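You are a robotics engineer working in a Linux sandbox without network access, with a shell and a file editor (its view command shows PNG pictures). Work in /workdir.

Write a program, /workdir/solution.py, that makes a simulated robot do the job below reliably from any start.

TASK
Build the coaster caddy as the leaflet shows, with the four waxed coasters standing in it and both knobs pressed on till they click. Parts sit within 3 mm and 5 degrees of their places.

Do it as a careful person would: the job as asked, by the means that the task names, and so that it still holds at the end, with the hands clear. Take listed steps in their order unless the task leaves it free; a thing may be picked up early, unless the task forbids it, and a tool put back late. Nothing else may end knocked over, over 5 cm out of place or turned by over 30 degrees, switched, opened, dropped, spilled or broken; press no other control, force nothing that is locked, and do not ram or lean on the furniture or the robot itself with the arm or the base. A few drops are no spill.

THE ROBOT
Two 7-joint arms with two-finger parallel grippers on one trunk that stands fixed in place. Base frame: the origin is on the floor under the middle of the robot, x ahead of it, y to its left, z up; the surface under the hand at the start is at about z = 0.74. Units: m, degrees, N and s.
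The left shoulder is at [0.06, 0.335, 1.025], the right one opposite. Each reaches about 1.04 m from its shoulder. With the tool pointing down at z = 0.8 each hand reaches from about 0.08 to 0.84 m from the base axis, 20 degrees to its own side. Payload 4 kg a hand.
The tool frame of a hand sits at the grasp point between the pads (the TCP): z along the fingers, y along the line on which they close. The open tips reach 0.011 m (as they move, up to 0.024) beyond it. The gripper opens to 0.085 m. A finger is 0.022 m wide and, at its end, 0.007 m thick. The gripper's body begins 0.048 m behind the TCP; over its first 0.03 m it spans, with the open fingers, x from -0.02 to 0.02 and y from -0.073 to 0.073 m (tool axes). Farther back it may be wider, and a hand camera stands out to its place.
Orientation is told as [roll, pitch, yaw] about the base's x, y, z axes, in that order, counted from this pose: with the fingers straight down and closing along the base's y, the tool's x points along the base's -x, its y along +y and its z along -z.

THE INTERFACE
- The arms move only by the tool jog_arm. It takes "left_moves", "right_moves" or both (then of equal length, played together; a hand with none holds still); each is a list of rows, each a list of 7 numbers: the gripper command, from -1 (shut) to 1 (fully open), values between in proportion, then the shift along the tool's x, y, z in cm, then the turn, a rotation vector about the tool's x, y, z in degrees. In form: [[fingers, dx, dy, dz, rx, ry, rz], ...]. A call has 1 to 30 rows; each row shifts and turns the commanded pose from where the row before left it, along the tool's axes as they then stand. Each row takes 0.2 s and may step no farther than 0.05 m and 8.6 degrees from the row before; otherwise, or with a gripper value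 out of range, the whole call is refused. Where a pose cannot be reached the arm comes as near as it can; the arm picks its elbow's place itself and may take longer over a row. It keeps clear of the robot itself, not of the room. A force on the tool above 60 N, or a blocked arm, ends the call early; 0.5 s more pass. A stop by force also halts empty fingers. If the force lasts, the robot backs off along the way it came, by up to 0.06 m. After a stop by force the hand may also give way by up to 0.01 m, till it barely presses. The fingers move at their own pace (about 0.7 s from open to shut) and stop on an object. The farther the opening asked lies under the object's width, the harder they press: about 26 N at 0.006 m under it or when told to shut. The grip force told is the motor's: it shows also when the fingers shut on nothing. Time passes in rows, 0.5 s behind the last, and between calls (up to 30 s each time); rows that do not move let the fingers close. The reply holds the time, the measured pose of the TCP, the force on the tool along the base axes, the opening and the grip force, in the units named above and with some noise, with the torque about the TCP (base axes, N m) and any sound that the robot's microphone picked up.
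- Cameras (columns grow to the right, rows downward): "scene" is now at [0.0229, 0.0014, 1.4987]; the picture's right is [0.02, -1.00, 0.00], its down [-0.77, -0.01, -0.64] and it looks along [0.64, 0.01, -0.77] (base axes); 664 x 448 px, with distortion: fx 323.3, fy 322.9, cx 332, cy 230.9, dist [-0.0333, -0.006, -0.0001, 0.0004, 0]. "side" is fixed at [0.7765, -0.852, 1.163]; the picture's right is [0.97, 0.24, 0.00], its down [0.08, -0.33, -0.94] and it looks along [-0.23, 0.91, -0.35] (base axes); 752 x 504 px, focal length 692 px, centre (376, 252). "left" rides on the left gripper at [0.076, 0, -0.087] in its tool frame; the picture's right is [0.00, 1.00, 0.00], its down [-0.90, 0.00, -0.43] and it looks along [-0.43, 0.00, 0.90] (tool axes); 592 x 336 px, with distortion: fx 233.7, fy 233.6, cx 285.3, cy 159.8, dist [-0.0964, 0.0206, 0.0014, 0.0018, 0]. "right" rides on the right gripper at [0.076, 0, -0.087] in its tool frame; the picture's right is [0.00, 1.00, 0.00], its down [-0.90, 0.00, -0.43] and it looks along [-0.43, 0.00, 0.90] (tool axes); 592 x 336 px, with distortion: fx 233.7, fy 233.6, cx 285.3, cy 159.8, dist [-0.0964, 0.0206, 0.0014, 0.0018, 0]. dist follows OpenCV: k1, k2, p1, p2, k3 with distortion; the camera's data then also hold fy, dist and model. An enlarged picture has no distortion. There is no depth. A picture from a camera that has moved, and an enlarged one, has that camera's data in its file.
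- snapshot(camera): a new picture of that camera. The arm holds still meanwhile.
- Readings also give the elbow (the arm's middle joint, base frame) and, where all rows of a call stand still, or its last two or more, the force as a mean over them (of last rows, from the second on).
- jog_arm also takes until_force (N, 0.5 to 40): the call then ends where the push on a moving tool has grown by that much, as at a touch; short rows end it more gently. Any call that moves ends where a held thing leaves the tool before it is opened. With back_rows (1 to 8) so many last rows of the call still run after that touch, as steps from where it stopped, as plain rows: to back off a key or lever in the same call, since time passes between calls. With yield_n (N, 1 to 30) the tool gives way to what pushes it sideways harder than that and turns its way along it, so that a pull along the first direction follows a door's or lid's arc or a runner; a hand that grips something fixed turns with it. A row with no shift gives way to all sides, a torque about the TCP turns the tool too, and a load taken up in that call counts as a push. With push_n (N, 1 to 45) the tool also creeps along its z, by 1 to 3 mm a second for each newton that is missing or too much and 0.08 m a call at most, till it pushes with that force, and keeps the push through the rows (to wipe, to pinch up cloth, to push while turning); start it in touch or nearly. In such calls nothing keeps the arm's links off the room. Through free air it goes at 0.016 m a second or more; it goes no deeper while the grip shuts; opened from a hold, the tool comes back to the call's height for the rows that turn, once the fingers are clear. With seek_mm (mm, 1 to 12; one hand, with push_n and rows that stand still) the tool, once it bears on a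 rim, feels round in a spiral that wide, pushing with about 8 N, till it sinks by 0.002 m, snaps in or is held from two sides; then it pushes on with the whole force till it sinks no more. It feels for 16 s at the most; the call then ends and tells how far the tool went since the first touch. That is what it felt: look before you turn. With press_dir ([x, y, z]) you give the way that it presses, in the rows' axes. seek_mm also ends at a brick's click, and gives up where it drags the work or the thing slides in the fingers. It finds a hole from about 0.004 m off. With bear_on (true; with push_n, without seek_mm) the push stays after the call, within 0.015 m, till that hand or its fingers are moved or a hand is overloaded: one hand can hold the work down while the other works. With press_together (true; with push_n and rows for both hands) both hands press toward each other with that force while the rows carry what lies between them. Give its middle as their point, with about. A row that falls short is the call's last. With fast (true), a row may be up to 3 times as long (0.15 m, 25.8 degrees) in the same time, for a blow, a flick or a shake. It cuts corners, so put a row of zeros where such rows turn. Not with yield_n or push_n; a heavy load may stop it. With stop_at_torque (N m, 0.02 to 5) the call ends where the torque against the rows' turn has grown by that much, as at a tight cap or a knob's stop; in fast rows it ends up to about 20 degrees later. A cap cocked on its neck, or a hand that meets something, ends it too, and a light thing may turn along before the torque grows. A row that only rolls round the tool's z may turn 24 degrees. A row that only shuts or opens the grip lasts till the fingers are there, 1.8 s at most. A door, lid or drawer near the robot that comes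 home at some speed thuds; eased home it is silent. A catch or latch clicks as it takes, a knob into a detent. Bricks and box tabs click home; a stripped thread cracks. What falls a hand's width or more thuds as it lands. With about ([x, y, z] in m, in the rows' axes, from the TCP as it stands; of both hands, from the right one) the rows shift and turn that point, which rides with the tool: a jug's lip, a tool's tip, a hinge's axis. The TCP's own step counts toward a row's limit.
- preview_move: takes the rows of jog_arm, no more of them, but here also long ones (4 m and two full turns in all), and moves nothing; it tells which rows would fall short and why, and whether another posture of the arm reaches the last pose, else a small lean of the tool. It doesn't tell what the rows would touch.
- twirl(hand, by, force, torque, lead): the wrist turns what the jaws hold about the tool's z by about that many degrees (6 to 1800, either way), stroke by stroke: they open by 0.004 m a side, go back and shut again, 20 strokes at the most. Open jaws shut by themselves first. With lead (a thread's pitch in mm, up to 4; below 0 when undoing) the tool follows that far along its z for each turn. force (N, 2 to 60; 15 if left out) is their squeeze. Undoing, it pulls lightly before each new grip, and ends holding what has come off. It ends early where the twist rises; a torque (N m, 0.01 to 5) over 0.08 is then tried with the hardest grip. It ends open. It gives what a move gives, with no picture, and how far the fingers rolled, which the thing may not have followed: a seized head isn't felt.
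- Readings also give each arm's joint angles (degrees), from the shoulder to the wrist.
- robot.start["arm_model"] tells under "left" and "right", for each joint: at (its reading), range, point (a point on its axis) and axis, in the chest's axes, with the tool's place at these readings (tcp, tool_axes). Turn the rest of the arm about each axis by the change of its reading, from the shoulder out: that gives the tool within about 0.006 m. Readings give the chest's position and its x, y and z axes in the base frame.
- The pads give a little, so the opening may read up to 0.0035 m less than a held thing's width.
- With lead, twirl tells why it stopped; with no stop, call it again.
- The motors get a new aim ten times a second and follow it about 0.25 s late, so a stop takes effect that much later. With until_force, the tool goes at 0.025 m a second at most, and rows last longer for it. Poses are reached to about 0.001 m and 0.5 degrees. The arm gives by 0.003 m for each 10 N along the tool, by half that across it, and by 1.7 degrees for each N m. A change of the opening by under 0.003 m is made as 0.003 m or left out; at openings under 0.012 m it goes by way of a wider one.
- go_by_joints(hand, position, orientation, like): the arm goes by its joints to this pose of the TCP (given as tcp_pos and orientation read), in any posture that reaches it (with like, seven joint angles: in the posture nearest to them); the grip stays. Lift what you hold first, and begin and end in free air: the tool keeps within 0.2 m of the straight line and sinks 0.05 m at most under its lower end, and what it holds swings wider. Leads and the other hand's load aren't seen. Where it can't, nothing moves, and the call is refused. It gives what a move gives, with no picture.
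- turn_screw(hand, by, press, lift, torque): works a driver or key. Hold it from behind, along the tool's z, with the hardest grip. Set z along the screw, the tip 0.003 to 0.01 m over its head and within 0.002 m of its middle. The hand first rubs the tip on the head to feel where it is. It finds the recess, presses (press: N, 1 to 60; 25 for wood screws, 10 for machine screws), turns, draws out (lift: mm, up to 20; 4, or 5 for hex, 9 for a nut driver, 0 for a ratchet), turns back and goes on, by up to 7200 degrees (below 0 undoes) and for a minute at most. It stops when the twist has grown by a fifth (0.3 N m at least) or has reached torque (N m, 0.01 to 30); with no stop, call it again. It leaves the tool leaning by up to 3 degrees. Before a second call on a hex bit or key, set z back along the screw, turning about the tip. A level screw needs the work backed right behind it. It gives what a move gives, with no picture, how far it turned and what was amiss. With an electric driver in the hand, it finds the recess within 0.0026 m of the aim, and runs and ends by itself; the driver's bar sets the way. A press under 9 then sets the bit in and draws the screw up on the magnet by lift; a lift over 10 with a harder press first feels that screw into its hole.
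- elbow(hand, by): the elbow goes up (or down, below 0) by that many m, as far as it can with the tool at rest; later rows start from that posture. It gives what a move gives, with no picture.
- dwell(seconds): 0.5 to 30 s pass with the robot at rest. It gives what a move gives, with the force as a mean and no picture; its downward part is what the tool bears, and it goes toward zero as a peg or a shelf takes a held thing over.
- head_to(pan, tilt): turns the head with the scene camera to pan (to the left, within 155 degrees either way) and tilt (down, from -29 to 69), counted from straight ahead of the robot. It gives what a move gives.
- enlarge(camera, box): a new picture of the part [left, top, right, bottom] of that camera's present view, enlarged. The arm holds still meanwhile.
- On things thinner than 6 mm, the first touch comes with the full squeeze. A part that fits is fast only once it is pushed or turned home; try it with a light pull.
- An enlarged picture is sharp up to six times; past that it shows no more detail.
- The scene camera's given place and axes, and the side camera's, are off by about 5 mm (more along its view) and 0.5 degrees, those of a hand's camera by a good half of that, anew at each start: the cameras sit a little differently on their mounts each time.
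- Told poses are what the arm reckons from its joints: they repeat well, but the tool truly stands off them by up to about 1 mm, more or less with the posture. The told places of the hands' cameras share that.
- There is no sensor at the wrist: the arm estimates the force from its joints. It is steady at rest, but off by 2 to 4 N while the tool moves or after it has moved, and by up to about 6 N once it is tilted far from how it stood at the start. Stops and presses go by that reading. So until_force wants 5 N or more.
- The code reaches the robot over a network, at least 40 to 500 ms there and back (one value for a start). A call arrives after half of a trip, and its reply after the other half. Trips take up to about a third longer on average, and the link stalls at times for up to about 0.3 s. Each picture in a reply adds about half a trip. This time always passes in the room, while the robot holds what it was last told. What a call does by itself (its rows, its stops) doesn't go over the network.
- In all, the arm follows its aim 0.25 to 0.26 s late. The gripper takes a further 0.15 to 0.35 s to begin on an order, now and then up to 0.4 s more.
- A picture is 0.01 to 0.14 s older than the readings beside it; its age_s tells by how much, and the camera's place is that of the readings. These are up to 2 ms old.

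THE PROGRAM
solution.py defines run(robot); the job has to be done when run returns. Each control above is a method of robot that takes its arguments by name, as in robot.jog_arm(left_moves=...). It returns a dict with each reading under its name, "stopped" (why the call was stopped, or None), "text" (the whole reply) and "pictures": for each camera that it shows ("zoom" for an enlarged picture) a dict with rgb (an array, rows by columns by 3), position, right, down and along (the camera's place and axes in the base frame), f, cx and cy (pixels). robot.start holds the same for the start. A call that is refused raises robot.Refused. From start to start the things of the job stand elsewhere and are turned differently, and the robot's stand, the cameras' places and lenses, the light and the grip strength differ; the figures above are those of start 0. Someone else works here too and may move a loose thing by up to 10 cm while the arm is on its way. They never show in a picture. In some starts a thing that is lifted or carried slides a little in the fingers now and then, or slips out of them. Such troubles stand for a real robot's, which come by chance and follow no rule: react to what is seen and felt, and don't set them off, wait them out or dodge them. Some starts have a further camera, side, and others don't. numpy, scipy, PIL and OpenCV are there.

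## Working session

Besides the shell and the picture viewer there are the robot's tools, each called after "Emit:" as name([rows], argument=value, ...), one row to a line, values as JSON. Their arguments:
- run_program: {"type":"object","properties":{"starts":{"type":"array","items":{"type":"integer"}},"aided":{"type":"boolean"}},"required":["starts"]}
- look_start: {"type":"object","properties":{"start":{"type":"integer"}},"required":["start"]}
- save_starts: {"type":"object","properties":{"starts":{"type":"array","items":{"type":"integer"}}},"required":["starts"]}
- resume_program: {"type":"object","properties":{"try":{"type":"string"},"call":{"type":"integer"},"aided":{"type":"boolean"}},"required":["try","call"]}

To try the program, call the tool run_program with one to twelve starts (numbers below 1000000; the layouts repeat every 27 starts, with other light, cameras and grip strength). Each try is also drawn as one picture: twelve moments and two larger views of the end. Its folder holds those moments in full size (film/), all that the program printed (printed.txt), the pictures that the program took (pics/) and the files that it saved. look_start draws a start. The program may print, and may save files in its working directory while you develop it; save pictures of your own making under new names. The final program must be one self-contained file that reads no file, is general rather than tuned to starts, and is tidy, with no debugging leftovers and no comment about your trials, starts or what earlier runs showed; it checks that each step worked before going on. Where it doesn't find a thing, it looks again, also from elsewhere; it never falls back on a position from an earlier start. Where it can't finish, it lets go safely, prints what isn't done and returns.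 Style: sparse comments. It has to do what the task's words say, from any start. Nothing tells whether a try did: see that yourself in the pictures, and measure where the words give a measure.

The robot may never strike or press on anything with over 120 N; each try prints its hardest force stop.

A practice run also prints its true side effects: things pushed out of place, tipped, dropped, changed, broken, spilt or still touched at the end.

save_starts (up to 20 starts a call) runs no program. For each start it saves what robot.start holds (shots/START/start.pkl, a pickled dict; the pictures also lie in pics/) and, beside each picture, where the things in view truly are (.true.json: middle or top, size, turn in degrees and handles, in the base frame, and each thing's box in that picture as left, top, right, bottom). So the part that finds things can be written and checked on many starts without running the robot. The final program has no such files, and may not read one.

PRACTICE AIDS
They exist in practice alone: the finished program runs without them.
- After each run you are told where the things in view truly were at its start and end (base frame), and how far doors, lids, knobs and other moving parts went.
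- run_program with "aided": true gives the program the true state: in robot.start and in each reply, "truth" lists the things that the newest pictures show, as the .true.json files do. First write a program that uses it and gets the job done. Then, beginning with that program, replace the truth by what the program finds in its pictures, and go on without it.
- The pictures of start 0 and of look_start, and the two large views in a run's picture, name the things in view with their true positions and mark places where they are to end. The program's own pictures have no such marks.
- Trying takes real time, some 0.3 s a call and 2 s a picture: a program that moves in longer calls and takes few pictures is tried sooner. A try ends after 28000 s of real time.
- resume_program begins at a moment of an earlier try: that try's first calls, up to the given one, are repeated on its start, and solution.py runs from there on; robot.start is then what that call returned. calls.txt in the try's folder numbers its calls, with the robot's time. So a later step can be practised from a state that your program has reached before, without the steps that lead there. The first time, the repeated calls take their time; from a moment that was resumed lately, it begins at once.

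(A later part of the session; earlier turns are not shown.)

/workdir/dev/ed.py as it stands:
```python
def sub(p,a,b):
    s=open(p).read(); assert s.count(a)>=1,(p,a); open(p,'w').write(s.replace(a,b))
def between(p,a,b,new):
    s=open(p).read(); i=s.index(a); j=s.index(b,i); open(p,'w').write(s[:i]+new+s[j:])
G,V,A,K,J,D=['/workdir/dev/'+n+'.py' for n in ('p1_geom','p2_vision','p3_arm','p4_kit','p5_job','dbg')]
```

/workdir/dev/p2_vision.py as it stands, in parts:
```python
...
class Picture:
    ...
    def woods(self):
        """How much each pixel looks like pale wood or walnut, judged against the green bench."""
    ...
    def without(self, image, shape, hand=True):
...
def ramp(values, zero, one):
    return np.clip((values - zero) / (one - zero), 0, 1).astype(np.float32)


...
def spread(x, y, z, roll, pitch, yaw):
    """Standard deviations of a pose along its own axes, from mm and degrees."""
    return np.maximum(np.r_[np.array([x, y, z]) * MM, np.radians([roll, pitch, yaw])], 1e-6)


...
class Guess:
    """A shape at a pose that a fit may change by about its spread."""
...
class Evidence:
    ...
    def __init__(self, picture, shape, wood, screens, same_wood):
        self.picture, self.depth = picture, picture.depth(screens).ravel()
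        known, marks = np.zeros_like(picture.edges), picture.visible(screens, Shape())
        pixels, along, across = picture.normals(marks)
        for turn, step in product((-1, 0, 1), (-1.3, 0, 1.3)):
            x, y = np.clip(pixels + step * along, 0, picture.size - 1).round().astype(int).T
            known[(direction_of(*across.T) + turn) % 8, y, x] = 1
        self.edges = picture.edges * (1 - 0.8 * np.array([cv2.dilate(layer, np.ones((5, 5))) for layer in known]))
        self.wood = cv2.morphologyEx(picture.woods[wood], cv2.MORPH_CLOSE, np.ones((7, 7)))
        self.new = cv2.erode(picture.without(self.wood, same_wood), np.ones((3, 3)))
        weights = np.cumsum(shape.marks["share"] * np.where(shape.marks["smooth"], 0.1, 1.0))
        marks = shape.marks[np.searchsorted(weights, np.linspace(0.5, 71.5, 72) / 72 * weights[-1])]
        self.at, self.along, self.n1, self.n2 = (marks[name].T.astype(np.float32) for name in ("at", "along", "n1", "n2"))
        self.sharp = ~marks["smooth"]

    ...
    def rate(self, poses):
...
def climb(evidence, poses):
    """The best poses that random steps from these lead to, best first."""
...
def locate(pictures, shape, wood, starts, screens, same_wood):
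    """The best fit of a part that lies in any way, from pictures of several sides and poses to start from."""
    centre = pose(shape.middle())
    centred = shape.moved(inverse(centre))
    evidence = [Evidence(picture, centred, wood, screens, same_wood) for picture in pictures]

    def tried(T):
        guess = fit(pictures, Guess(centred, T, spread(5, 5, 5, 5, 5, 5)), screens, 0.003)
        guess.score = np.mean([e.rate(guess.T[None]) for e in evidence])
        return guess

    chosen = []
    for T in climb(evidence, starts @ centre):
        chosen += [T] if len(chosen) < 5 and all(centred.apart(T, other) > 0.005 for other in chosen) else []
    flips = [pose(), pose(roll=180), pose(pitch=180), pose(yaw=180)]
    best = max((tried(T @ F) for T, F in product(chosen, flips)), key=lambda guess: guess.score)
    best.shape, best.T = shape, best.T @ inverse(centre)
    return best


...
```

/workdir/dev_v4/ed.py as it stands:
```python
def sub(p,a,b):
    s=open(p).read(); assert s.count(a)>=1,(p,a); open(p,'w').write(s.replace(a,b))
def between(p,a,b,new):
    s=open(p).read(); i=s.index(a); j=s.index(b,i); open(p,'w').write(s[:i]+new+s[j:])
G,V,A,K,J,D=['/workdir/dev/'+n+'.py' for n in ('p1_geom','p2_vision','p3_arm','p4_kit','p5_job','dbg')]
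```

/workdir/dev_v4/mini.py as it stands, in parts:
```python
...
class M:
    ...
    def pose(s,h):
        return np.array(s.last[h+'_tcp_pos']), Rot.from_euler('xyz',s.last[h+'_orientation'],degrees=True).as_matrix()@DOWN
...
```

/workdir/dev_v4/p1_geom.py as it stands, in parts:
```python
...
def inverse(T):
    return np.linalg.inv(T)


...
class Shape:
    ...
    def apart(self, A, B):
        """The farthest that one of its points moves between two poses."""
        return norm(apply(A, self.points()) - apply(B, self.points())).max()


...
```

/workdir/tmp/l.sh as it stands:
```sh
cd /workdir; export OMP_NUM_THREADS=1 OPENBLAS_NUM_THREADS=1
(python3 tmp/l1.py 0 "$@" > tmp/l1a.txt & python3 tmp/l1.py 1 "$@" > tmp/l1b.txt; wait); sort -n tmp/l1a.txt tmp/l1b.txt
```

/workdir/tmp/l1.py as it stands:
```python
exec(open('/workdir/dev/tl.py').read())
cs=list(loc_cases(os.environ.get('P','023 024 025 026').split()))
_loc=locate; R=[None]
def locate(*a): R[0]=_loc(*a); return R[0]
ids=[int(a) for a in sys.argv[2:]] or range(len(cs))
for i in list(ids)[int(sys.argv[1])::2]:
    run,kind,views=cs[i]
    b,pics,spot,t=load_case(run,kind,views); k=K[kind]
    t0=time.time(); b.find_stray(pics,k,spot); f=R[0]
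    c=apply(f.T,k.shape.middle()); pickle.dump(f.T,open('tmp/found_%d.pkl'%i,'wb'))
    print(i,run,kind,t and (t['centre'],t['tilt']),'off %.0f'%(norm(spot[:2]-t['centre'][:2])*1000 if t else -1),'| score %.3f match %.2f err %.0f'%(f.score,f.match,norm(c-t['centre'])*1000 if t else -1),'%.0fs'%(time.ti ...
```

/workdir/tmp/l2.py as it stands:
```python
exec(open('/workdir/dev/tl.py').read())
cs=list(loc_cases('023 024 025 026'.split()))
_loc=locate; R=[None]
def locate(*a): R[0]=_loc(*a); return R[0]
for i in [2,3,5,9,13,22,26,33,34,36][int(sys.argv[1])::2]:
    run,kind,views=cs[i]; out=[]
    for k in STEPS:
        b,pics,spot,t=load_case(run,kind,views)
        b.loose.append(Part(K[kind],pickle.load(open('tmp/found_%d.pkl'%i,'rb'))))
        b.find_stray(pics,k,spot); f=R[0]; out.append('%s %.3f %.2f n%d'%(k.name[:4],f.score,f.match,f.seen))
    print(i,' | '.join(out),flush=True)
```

View /workdir/tmp/o.png

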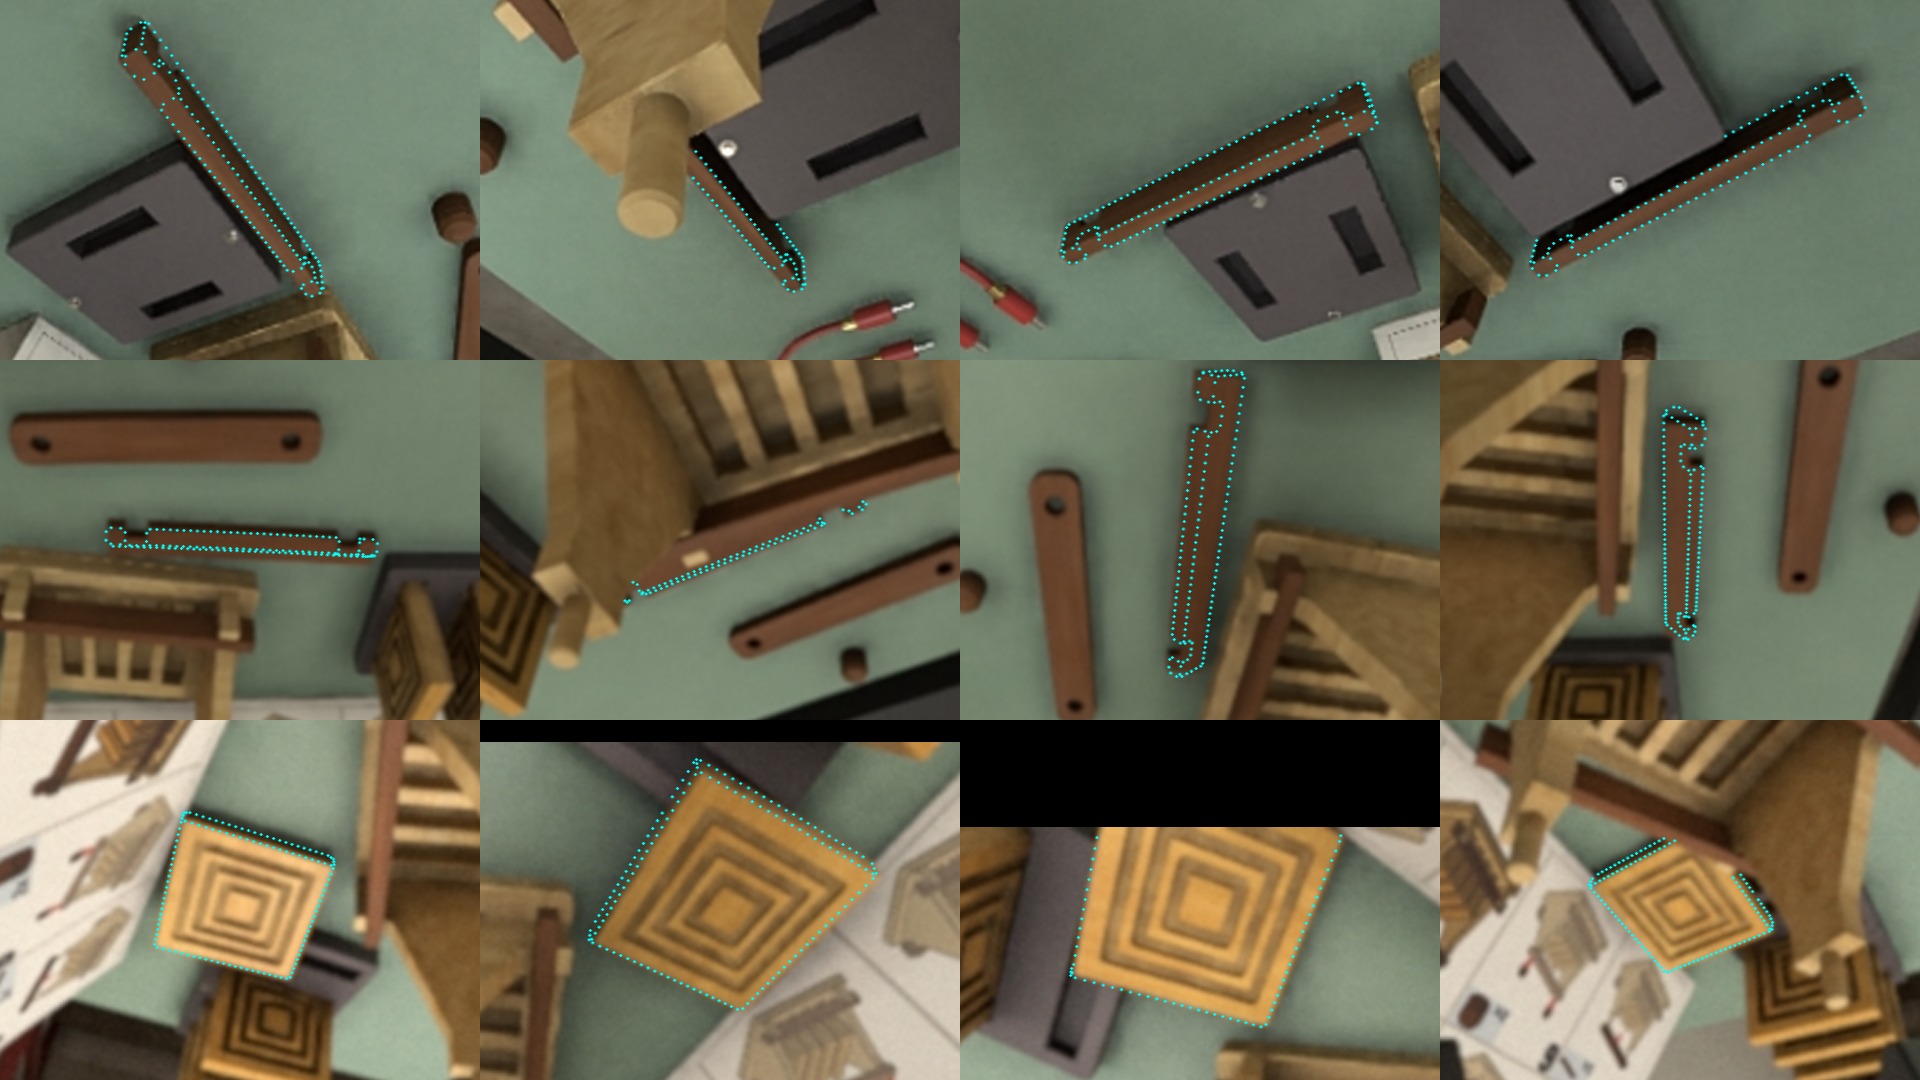

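```bash
cd /workdir && cat > tmp/e.py <<'E'
exec(open('/workdir/dev/ed.py').read())
sub(V,'''        self.wood = cv2.morphologyEx(picture.woods[wood], cv2.MORPH_CLOSE, np.ones((7, 7)))
        self.new = cv2.erode(picture.without(self.wood, same_wood), np.ones((3, 3)))
''','''        wood = cv2.morphologyEx(picture.woods[wood], cv2.MORPH_CLOSE, np.ones((7, 7)))
        self.new = cv2.erode(picture.without(wood, same_wood), np.ones((3, 3)))
        self.wood = np.maximum(wood, ramp(picture.rgb[..., 1], 55, 40))  # shaded faces have no colour
''')
between(V,'    def tried(T):','    best.shape, best.T = shape, best.T @ inverse(centre)','''    def tried(T):
        guess = fit(pictures, Guess(centred, T, spread(5, 5, 5, 8, 5, 5)), screens, 0.003)
        guess.score = np.mean([e.rate(guess.T[None]) for e in evidence]) * guess.match ** 0.5
        return guess

    chosen = []
    for T in climb(evidence, starts @ centre):
        chosen += [T] if len(chosen) < 6 and all(centred.apart(T, other) > 0.005 for other in chosen) else []
    guesses = sorted(map(tried, chosen), key=lambda guess: -guess.score)
    guesses += [tried(guess.T @ pose(yaw=yaw, roll=roll)) for guess, yaw, roll in product(guesses[:2], (0, 180), range(0, 360, 45))]
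    best = max(guesses, key=lambda guess: guess.score)
''')
E
python3 tmp/e.py; sed -i "s/'%.0fs'%(time.time()-t0),flush/np.round(f.T[2,:3],2),'%.0fs'%(time.time()-t0),flush/" tmp/l1.py; sh tmp/l.sh | sed -e 's/(\[[^]]*\], /(/';  export OMP_NUM_THREADS=1 OPENBLAS_NUM_THREADS=1; (python3 tmp/l2.py 0 > tmp/l1a.txt & python3 tmp/l2.py 1 > tmp/l1b.txt; wait); sort -n tmp/l1a.txt tmp/l1b.txt
```

```text
0 023_start57 end piece (0) off 6 | score 0.250 match 0.64 err 1 [-0.  0.  1.] 5s
1 023_start57 end piece (0) off 392 | score 0.057 match 0.53 err 4 [-0.03  0.01  1.  ] 5s
2 024_start0 rail (90) off 12 | score 0.266 match 0.69 err 1 [0.   1.   0.01] 6s
3 024_start1 coaster (90) off 41 | score 0.358 match 0.64 err 1 [-0.  0. -1.] 6s
4 024_start11 coaster (90) off 82 | score 0.410 match 0.72 err 1 [1. 0. 0.] 6s
5 024_start12 coaster (90) off 17 | score 0.335 match 0.65 err 1 [ 0.27 -0.01  0.96] 6s
6 024_start3 coaster (90) off 97 | score 0.319 match 0.67 err 0 [1.   0.   0.01] 6s
7 024_start4 rail (0) off 5 | score 0.197 match 0.61 err 2 [-0.    0.01  1.  ] 6s
8 024_start5 rail (0) off 30 | score 0.235 match 0.67 err 1 [-0.    0.01  1.  ] 6s
9 024_start6 coaster (113) off 49 | score 0.217 match 0.57 err 2 [ 0.66  0.4  -0.63] 6s
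10 024_start7 coaster (90) off 51 | score 0.335 match 0.56 err 2 [-0.01  0.01  1.  ] 6s
11 024_start8 coaster (17) off 119 | score 0.245 match 0.43 err 2 [-0.01 -0.96  0.29] 6s
12 024_start9 end piece (89) off 85 | score 0.273 match 0.64 err 2 [0.   1.   0.01] 7s
13 025_start11 rail (0) off 26 | score 0.148 match 0.73 err 2 [ 0. -0.  1.] 7s
14 025_start11 rail (0) off 26 | score 0.088 match 0.60 err 93 [ 0.33  0.59 -0.74] 5s
15 025_start19 rail (6) off 38 | score 0.138 match 0.55 err 2 [ 0.06 -0.1   0.99] 7s
16 025_start19 rail (6) off 38 | score 0.004 match 0.92 err 42 [-0.06  1.    0.01] 4s
17 025_start2 rail (0) off 65 | score 0.151 match 0.61 err 1 [-0.    0.03  1.  ] 7s
18 025_start2 rail (0) off 65 | score 0.026 match 0.91 err 36 [ 0.77 -0.64 -0.02] 5s
19 025_start3 rail (0) off 43 | score 0.155 match 0.69 err 2 [-0.  0.  1.] 7s
20 025_start55 rail (0) off 65 | score 0.037 match 0.44 err 295 [-0.02 -1.   -0.06] 5s
21 025_start57 rail (0) off 44 | score 0.163 match 0.64 err 1 [-0. -0.  1.] 7s
22 025_start57 coaster (90) off 51 | score 0.302 match 0.62 err 2 [1. 0. 0.] 7s
23 025_start58 rail (0) off 66 | score 0.105 match 0.55 err 1 [-0.    0.04  1.  ] 7s
24 025_start58 rail (0) off 66 | score 0.048 match 0.60 err 135 [ 0.14  0.   -0.99] 5s
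25 025_start63 rail (0) off 35 | score 0.185 match 0.78 err 1 [-0.  0.  1.] 7s
26 025_start63 knob (90) off 86 | score 0.432 match 0.78 err 1 [0.43 0.9  0.02] 5s
27 025_start65 rail (0) off 27 | score 0.171 match 0.73 err 1 [0.   0.01 1.  ] 7s
28 025_start65 rail (0) off 27 | score 0.078 match 0.65 err 84 [-0.38 -0.54 -0.75] 5s
29 025_start66 rail (0) off 19 | score 0.147 match 0.72 err 2 [-0.    0.02  1.  ] 7s
30 025_start8 rail (0) off 8 | score 0.091 match 0.46 err 1 [-0. -0.  1.] 7s
31 025_start8 rail (0) off 8 | score 0.026 match 0.38 err 161 [-0.02 -0.14  0.99] 5s
32 026_start13 rail (90) off 31 | score 0.126 match 0.53 err 1 [ 0.   -1.   -0.02] 6s
33 026_start14 handle bar (0) off 27 | score 0.388 match 0.68 err 1 [-0. -0.  1.] 7s
34 026_start17 coaster (90) off 1 | score 0.279 match 0.68 err 1 [-1.  0.  0.] 7s
35 026_start17 coaster (90) off 1 | score 0.276 match 0.67 err 1 [-0. -0. -1.] 7s
36 026_start2 coaster (90) off 28 | score 0.356 match 0.66 err 1 [0.   0.01 1.  ] 7s
2 end  0.027 0.32 n270 | rail 0.015 0.41 n49 | coas 0.032 0.28 n198 | hand 0.040 0.58 n65 | knob 0.055 0.38 n80
3 end  0.032 0.34 n345 | rail 0.084 0.44 n369 | coas 0.041 0.40 n225 | hand 0.088 0.46 n353 | knob 0.086 0.41 n70
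5 end  0.030 0.20 n272 | rail 0.064 0.37 n436 | coas 0.041 0.31 n156 | hand 0.110 0.39 n439 | knob 0.081 0.26 n78
9 end  0.075 0.67 n331 | rail 0.015 0.45 n132 | coas 0.049 0.37 n126 | hand 0.068 0.49 n400 | knob 0.083 0.34 n70
13 end  0.006 0.30 n182 | rail 0.054 0.39 n260 | coas 0.037 0.44 n176 | hand 0.062 0.31 n316 | knob 0.044 0.41 n42
22 end  0.001 0.34 n248 | rail 0.017 0.50 n2 | coas 0.026 0.53 n233 | hand 0.014 0.37 n73 | knob 0.041 0.77 n6
26 end  0.032 0.45 n454 | rail 0.053 0.49 n410 | coas 0.046 0.60 n49 | hand 0.070 0.50 n368 | knob 0.064 0.80 n26
33 end  0.006 0.23 n397 | rail 0.048 0.41 n246 | coas 0.053 0.61 n290 | hand 0.051 0.43 n124 | knob 0.040 0.99 n7
34 end  0.005 0.20 n288 | rail 0.033 0.67 n5 | coas 0.029 0.37 n212 | hand 0.052 0.41 n237 | knob 0.079 0.52 n10
36 end  0.024 0.29 n281 | rail 0.024 0.38 n129 | coas 0.040 0.44 n184 | hand 0.049 0.31 n310 | knob 0.032 0.53 n12
```

```bash
cd /workdir && wc -l dev/p*.py && cat dev/p1_geom.py && cat mk.sh
```

```text
  340 dev/p1_geom.py
  435 dev/p2_vision.py
  254 dev/p3_arm.py
  308 dev/p4_kit.py
  580 dev/p5_job.py
   46 dev/plan_test.py
 1963 total
"""Builds the coaster caddy: end pieces, rails, coasters, handle bar, knobs.

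Parts are found by fitting their edges to pictures. Lengths are in m and angles in
degrees; only the drawings of the kit and of the hand are in mm.
"""
from dataclasses import dataclass, field, replace
from functools import cached_property, lru_cache, partial
from itertools import product

import cv2
import numpy as np
from scipy import ndimage, sparse
from scipy.spatial import ConvexHull
from scipy.spatial.transform import Rotation

MM = 1e-3
TABLE = 0.74
DOWN = np.diag([-1.0, 1.0, -1.0, 1.0])
UP = np.array([0.0, 0.0, 1.0])


class Trouble(Exception):
    """A step didn't work."""


# ---------------------------------------------------------------- poses

def pose(p=(0, 0, 0), yaw=0.0, pitch=0.0, roll=0.0):
    T = np.eye(4)
    T[:3, :3] = Rotation.from_euler("xyz", [roll, pitch, yaw], degrees=True).as_matrix()
    T[:3, 3] = p
    return T


def twist(v):
    """The pose for a shift (m) and a rotation vector (radians)."""
    T = np.eye(4)
    T[:3, :3] = Rotation.from_rotvec(v[3:]).as_matrix()
    T[:3, 3] = v[:3]
    return T


def untwist(T):
    return np.r_[T[:3, 3], Rotation.from_matrix(T[:3, :3]).as_rotvec()]


def inverse(T):
    return np.linalg.inv(T)


def apply(T, points):
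    return np.asarray(points, float) @ T[:3, :3].T + T[:3, 3]


def shifted(T, by):
    T = T.copy()
    T[:3, 3] += by
    return T


def raised(T, by):
    return shifted(T, by * UP)


def turning(a, b):
    """The least turn that takes one direction to another."""
    axis = np.cross(a, b)
    return twist(np.r_[0, 0, 0, unit(axis) * np.arctan2(norm(axis), np.dot(a, b))])


def heading(T):
    return np.degrees(np.arctan2(-T[0, 1], T[1, 1]))


def wrap(angle):
    return (angle + 180) % 360 - 180


def norm(v):
    return np.linalg.norm(v, axis=-1)


def unit(v):
    return v / np.maximum(norm(v), 1e-12)[..., None]


def gap(A, B):
    """Distance and angle between two poses."""
    v = untwist(inverse(A) @ B)
    return norm(v[:3]), np.degrees(norm(v[3:]))


# ---------------------------------------------------------------- shapes

EDGE = np.dtype([("at", float, 3), ("along", float, 3), ("n1", float, 3), ("n2", float, 3),
                 ("bevel", float), ("smooth", bool), ("share", float)])


class Solid:
    """A convex body: its planes, and points along its edges."""

    def __init__(self, planes, wire):
        self.planes, self.wire = planes, wire
        self.centre = (wire.min(0) + wire.max(0)) / 2
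        self.radius = norm(wire - self.centre).max()

    @classmethod
    def around(cls, corners):
        points = np.asarray(corners, float) * MM
        hull = ConvexHull(points)
        wire = [points[hull.vertices]]
        for a, b, _, _ in hull_edges(hull):
            wire.append(np.linspace(a, b, int(norm(b - a) / 0.006) + 2)[1:-1])
        return cls(np.unique(hull.equations.round(7), axis=0), np.vstack(wire))

    def moved(self, T):
        normals = self.planes[:, :3] @ T[:3, :3].T
        return Solid(np.c_[normals, self.planes[:, 3] - normals @ T[:3, 3]], apply(T, self.wire))

    def distance(self, points):
        return (points @ self.planes[:, :3].T + self.planes[:, 3]).max(1)

    def hides(self, points, eye):
        near = points @ self.planes[:, :3].T + self.planes[:, 3]
        far = self.planes[:, :3] @ eye + self.planes[:, 3]
        with np.errstate(divide="ignore", invalid="ignore"):
            cross = near / (near - far)
        enter = np.where(near > 0, np.where(far < 0, cross, 2.0), 0.0).max(1)
        leave = np.where((near <= 0) & (far > 0), cross, 1.0).min(1)
        return enter < leave


def hull_edges(hull):
    for i, face in enumerate(hull.simplices):
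        for k, j in enumerate(hull.neighbors[i]):
            n1, n2 = hull.equations[i, :3], hull.equations[j, :3]
            if j > i and n1 @ n2 < 0.99999:
                a, b = hull.points[np.delete(face, k)]
                yield a, b, n1, n2


def edge(a, b, n1, n2, bevel=0.0, smooth=False):
    length = norm(b - a)
    count = max(1, int(length / 0.004))
    marks = np.zeros(count, EDGE)
    marks["at"] = a + np.outer((np.arange(count) + 0.5) / count, b - a)
    marks["along"], marks["n1"], marks["n2"] = (b - a) / length, n1, n2
    marks["bevel"], marks["smooth"] = bevel * MM, smooth
    marks["share"] = min(1.0, length / 0.004) / np.sqrt(count)
    return marks


class Shape:
    """Solids, which hide and obstruct, and marks along the edges that show in pictures."""

    def __init__(self, solids=(), marks=()):
        self.solids = list(solids)
        self.marks = np.concatenate([np.zeros(0, EDGE), *marks])

    def __add__(self, other):
        return Shape(self.solids + other.solids, [self.marks, other.marks])

    def moved(self, T):
        marks = self.marks.copy()
        marks["at"] = apply(T, marks["at"])
        for name in ("along", "n1", "n2"):
            marks[name] = marks[name] @ T[:3, :3].T
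        return Shape([s.moved(T) for s in self.solids], [marks])

    def points(self):
        return np.vstack([s.wire for s in self.solids])

    def distance(self, points):
        return np.min([s.distance(points) for s in self.solids], 0)

    def middle(self):
        return (self.points().min(0) + self.points().max(0)) / 2

    def reach(self):
        return norm(self.points() - self.middle()).max()

    def apart(self, A, B):
        """The farthest that one of its points moves between two poses."""
        return norm(apply(A, self.points()) - apply(B, self.points())).max()


def lift_outline(outline, level, axis):
    return np.insert(np.asarray(outline, float), axis, level, axis=1)


def slab(outline, lo, hi, axis=2):
    corners = np.vstack([lift_outline(outline, lo, axis), lift_outline(outline, hi, axis)])
    return Shape([Solid.around(corners)])


def rims(outline, lo, hi, axis=2, bevel=0.6, hole=False):
    """The edges of an anticlockwise outline drawn out from lo to hi, or the mouth of a hole."""
    flat = np.asarray(outline, float)
    run = unit(np.roll(flat, -1, 0) - flat)
    out = lift_outline(run[:, ::-1] * [1, -1], 0, axis) * (-1 if hole else 1)
    low, high = (lift_outline(flat, level, axis) * MM for level in (lo, hi))
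    cap, marks = np.eye(3)[axis], []
    for i in range(len(flat)):
        marks.append(edge(high[i], high[(i + 1) % len(flat)], cap, out[i], bevel))
        if hole:
            continue
        marks.append(edge(low[i], low[(i + 1) % len(flat)], -cap, out[i], bevel))
        if run[i - 1, 0] * run[i, 1] > run[i - 1, 1] * run[i, 0]:
            marks.append(edge(low[i], high[i], out[i - 1], out[i], smooth=out[i - 1] @ out[i] > 0.8))
    return Shape(marks=marks)


def prism(outline, lo, hi, axis=2, bevel=0.6):
    return slab(outline, lo, hi, axis) + rims(outline, lo, hi, axis, bevel)


def rectangle(x0, x1, y0, y1):
    return [(x0, y0), (x1, y0), (x1, y1), (x0, y1)]


def circle(radius, x=0.0, sides=16):
    turn = np.arange(sides) * 2 * np.pi / sides
    return np.c_[x + radius * np.cos(turn), radius * np.sin(turn)]


def rounded(half_x, half_y, radius):
    return [(sx * (half_x - radius) + radius * np.cos(a), sy * (half_y - radius) + radius * np.sin(a))
            for k, (sx, sy) in enumerate([(1, 1), (-1, 1), (-1, -1), (1, -1)])
            for a in np.radians(90 * k + np.array([0, 30, 60, 90]))]


def mirrored(half):
    return half + [(-x, z) for x, z in reversed(half)]


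def lathe(profile):
    corners = np.vstack([lift_outline(circle(r), z, 2) for r, z in profile])
    marks = [edge(*e, smooth=True) for e in hull_edges(ConvexHull(corners * MM))]
    return Shape([Solid.around(corners)], marks)


def column(place, radius, top):
    return slab(circle(radius / MM), 0, top / MM).moved(pose((*place[:2], 0)))


def total(shapes):
    return sum(shapes, Shape())


def clearance(one, other, limit=0.03):
    """The least distance between two shapes, told only up to the limit."""
    if not one.solids or not other.solids:
        return limit
    centres = [np.array([s.centre for s in shape.solids]) for shape in (one, other)]
    radii = [np.array([s.radius for s in shape.solids]) for shape in (one, other)]
    bound = norm(centres[0][:, None] - centres[1]) - radii[0][:, None] - radii[1]
    for i, j in zip(*np.nonzero(bound < limit)):
        a, b = one.solids[i], other.solids[j]
        if b.distance(a.centre[None])[0] - a.radius < limit:
            limit = min(limit, a.distance(b.wire).min(), b.distance(a.wire).min())
    return limit


# ---------------------------------------------------------------- the kit
# Each part has x along its length, y through its gripped width and z up.

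def draw_base():
    pockets = [rectangle(x - 8, x + 8, -48.1, 48.1) for x in (-39, -13, 13, 39)]
    pockets += [rectangle(x - 6.4, x + 6.4, -25.4, 25.4) for x in (-66, 66)]
    return prism(rounded(86, 68, 5), -20, 0) + total(rims(p, 0, 0, bevel=1.1, hole=True) for p in pockets)


def draw_end():
    side = [(25, -13.5), (25, 0), (67, 0), (67, 36), (60.5, 36), (60.5, 24), (49.5, 24), (49.5, 36),
            (43.5, 42), (15, 112), (15, 132)]
    pieces = [rectangle(-25, 25, -13.5, 0), rectangle(-67, 67, 0, 24), rectangle(60.5, 67, 24, 36),
              rectangle(-67, -60.5, 24, 36), mirrored(side[6:9]), mirrored(side[8:10]), mirrored(side[9:])]
    peg = lathe([(4.5, 132), (4.5, 153), (3.5, 154)])
    return total(slab(p, -6, 6, 1) for p in pieces) + rims(mirrored(side), -6, 6, 1) + peg


def draw_rail():
    side = [(59.5, 0), (59.5, 8), (72.5, 8), (72.5, 0), (84, 0), (84, 22)]
    return slab(rectangle(-84, 84, 0, 22), -5, 5, 1) + rims(mirrored(side), -5, 5, 1)


def draw_coaster():
    wood = prism(rectangle(-47.5, 47.5, 0, 95), -7.5, 4.5, 1, 0.8)
    cork = prism(rectangle(-46.5, 46.5, 1, 94), 4.5, 7.5, 1, 0.0)
    shape = wood + cork
    return Shape(shape.solids, [shape.marks[abs(shape.marks["at"][:, 1] - 0.0045) > 1e-6]])


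def draw_bar():
    holes = [rims(circle(5, x, 12), 12, 12, bevel=0.8, hole=True) for x in (-66, 66)]
    return prism(rounded(82, 13, 8), 0, 12) + total(holes)


SHAPES = {"base": draw_base(), "end piece": draw_end(), "rail": draw_rail(), "coaster": draw_coaster(),
          "handle bar": draw_bar(), "knob": lathe([(10, 0), (10, 16), (8, 20), (4, 22)]),
          "rack": prism(rounded(57, 89, 5), -20, 0), "stand": prism(rounded(57, 51, 5), -20, 0),
          "leaflet": prism([(0, 0), (193, 0), (134, 265)], -210, 210, 0, 0.0)}


@lru_cache(maxsize=None)
def draw_hand(opening):
    """The gripper, its camera and the wrist in the tool frame, at an opening in whole mm."""
    y = opening / 2
    z = np.sqrt(57 ** 2 - (y - 6.3) ** 2) - 57
    pivot = np.array([57 + opening * 0.12, -66 - opening * 0.2])
    outlines = [(11, rectangle(y, y + 6.5, z - 13.5, z + 24)),
                (7.5, [(y, z - 20), (y + 13, z - 20), (y + 13, z + 12), (y + 11, z + 17.5), (y, z + 17.5)]),
                (13.5, [(y + 1, z - 17), (y + 15, z - 16), (y + 31, z - 22), (y + 28, z - 33), (y + 1, z - 30)]),
                (19.5, [(y + 1, z - 24), (y + 13, z - 24), (19, -84), (7, -84)]),
                (17, [(y + 20, z - 30), (y + 31, z - 24), pivot + (7, 0), pivot + (0, -7), (35, -82), (33, -60)])]
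    parts = [slab(np.array(o, float) * [side, 1], -half, half, 0) for side in (1, -1) for half, o in outlines]
    camera = [(65, -93), (87, -83), (98, -106), (77, -116)]
    parts += [slab(mirrored([(19, -49), (42, -80), (38, -102)]), -17, 17, 0),
              slab(circle(39, sides=8), -160, -100), slab(circle(48, sides=8), -330, -160),
              slab(rectangle(-55, -30, -14, 14), -121, -83), slab(rectangle(20, 82, -46, 46), -185, -150),
              slab(camera, -14, 14, 1), slab([(38, -120), (75, -103), (77, -112), (38, -129)], -6, 6, 1)]
    return total(parts)


def hand_shape(opening):
    return draw_hand(int(round(opening / MM)))


def finger_shape(opening):
    return Shape(hand_shape(opening).solids[:10])


def draw_pads():
    """The edges of the fully open pads that the hand's camera sees best."""
    outline = [(-11, -26.5), (11, -26.5), (11, 8.5), (8.5, 11), (-8.5, 11), (-11, 8.5)]
    pads = total(prism(outline, lo, lo + 5.2, 1, 0.0) for lo in (43.8, -49))
    rubber = total(prism(outline, lo, lo + 1.3, 1, 0.0) for lo in (42.5, -43.8))
    x, y, z = rubber.marks["at"].T / MM
    grey, dark = pads.marks["at"][:, 0] > 10.9 * MM, (abs(y) < 42.6) & (z > -14) & (x < 8.5)
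    return Shape(pads.solids + rubber.solids, [pads.marks[grey], rubber.marks[dark]])
#!/bin/sh
# ./mk.sh [final]
cd /workdir
if [ "$1" = final ]; then cat dev/p[0-9]_*.py > solution.py; else cat dev/p[0-9]_*.py dev/dbg.py > solution.py; fi
python3 -m py_compile solution.py && wc -l solution.py
```

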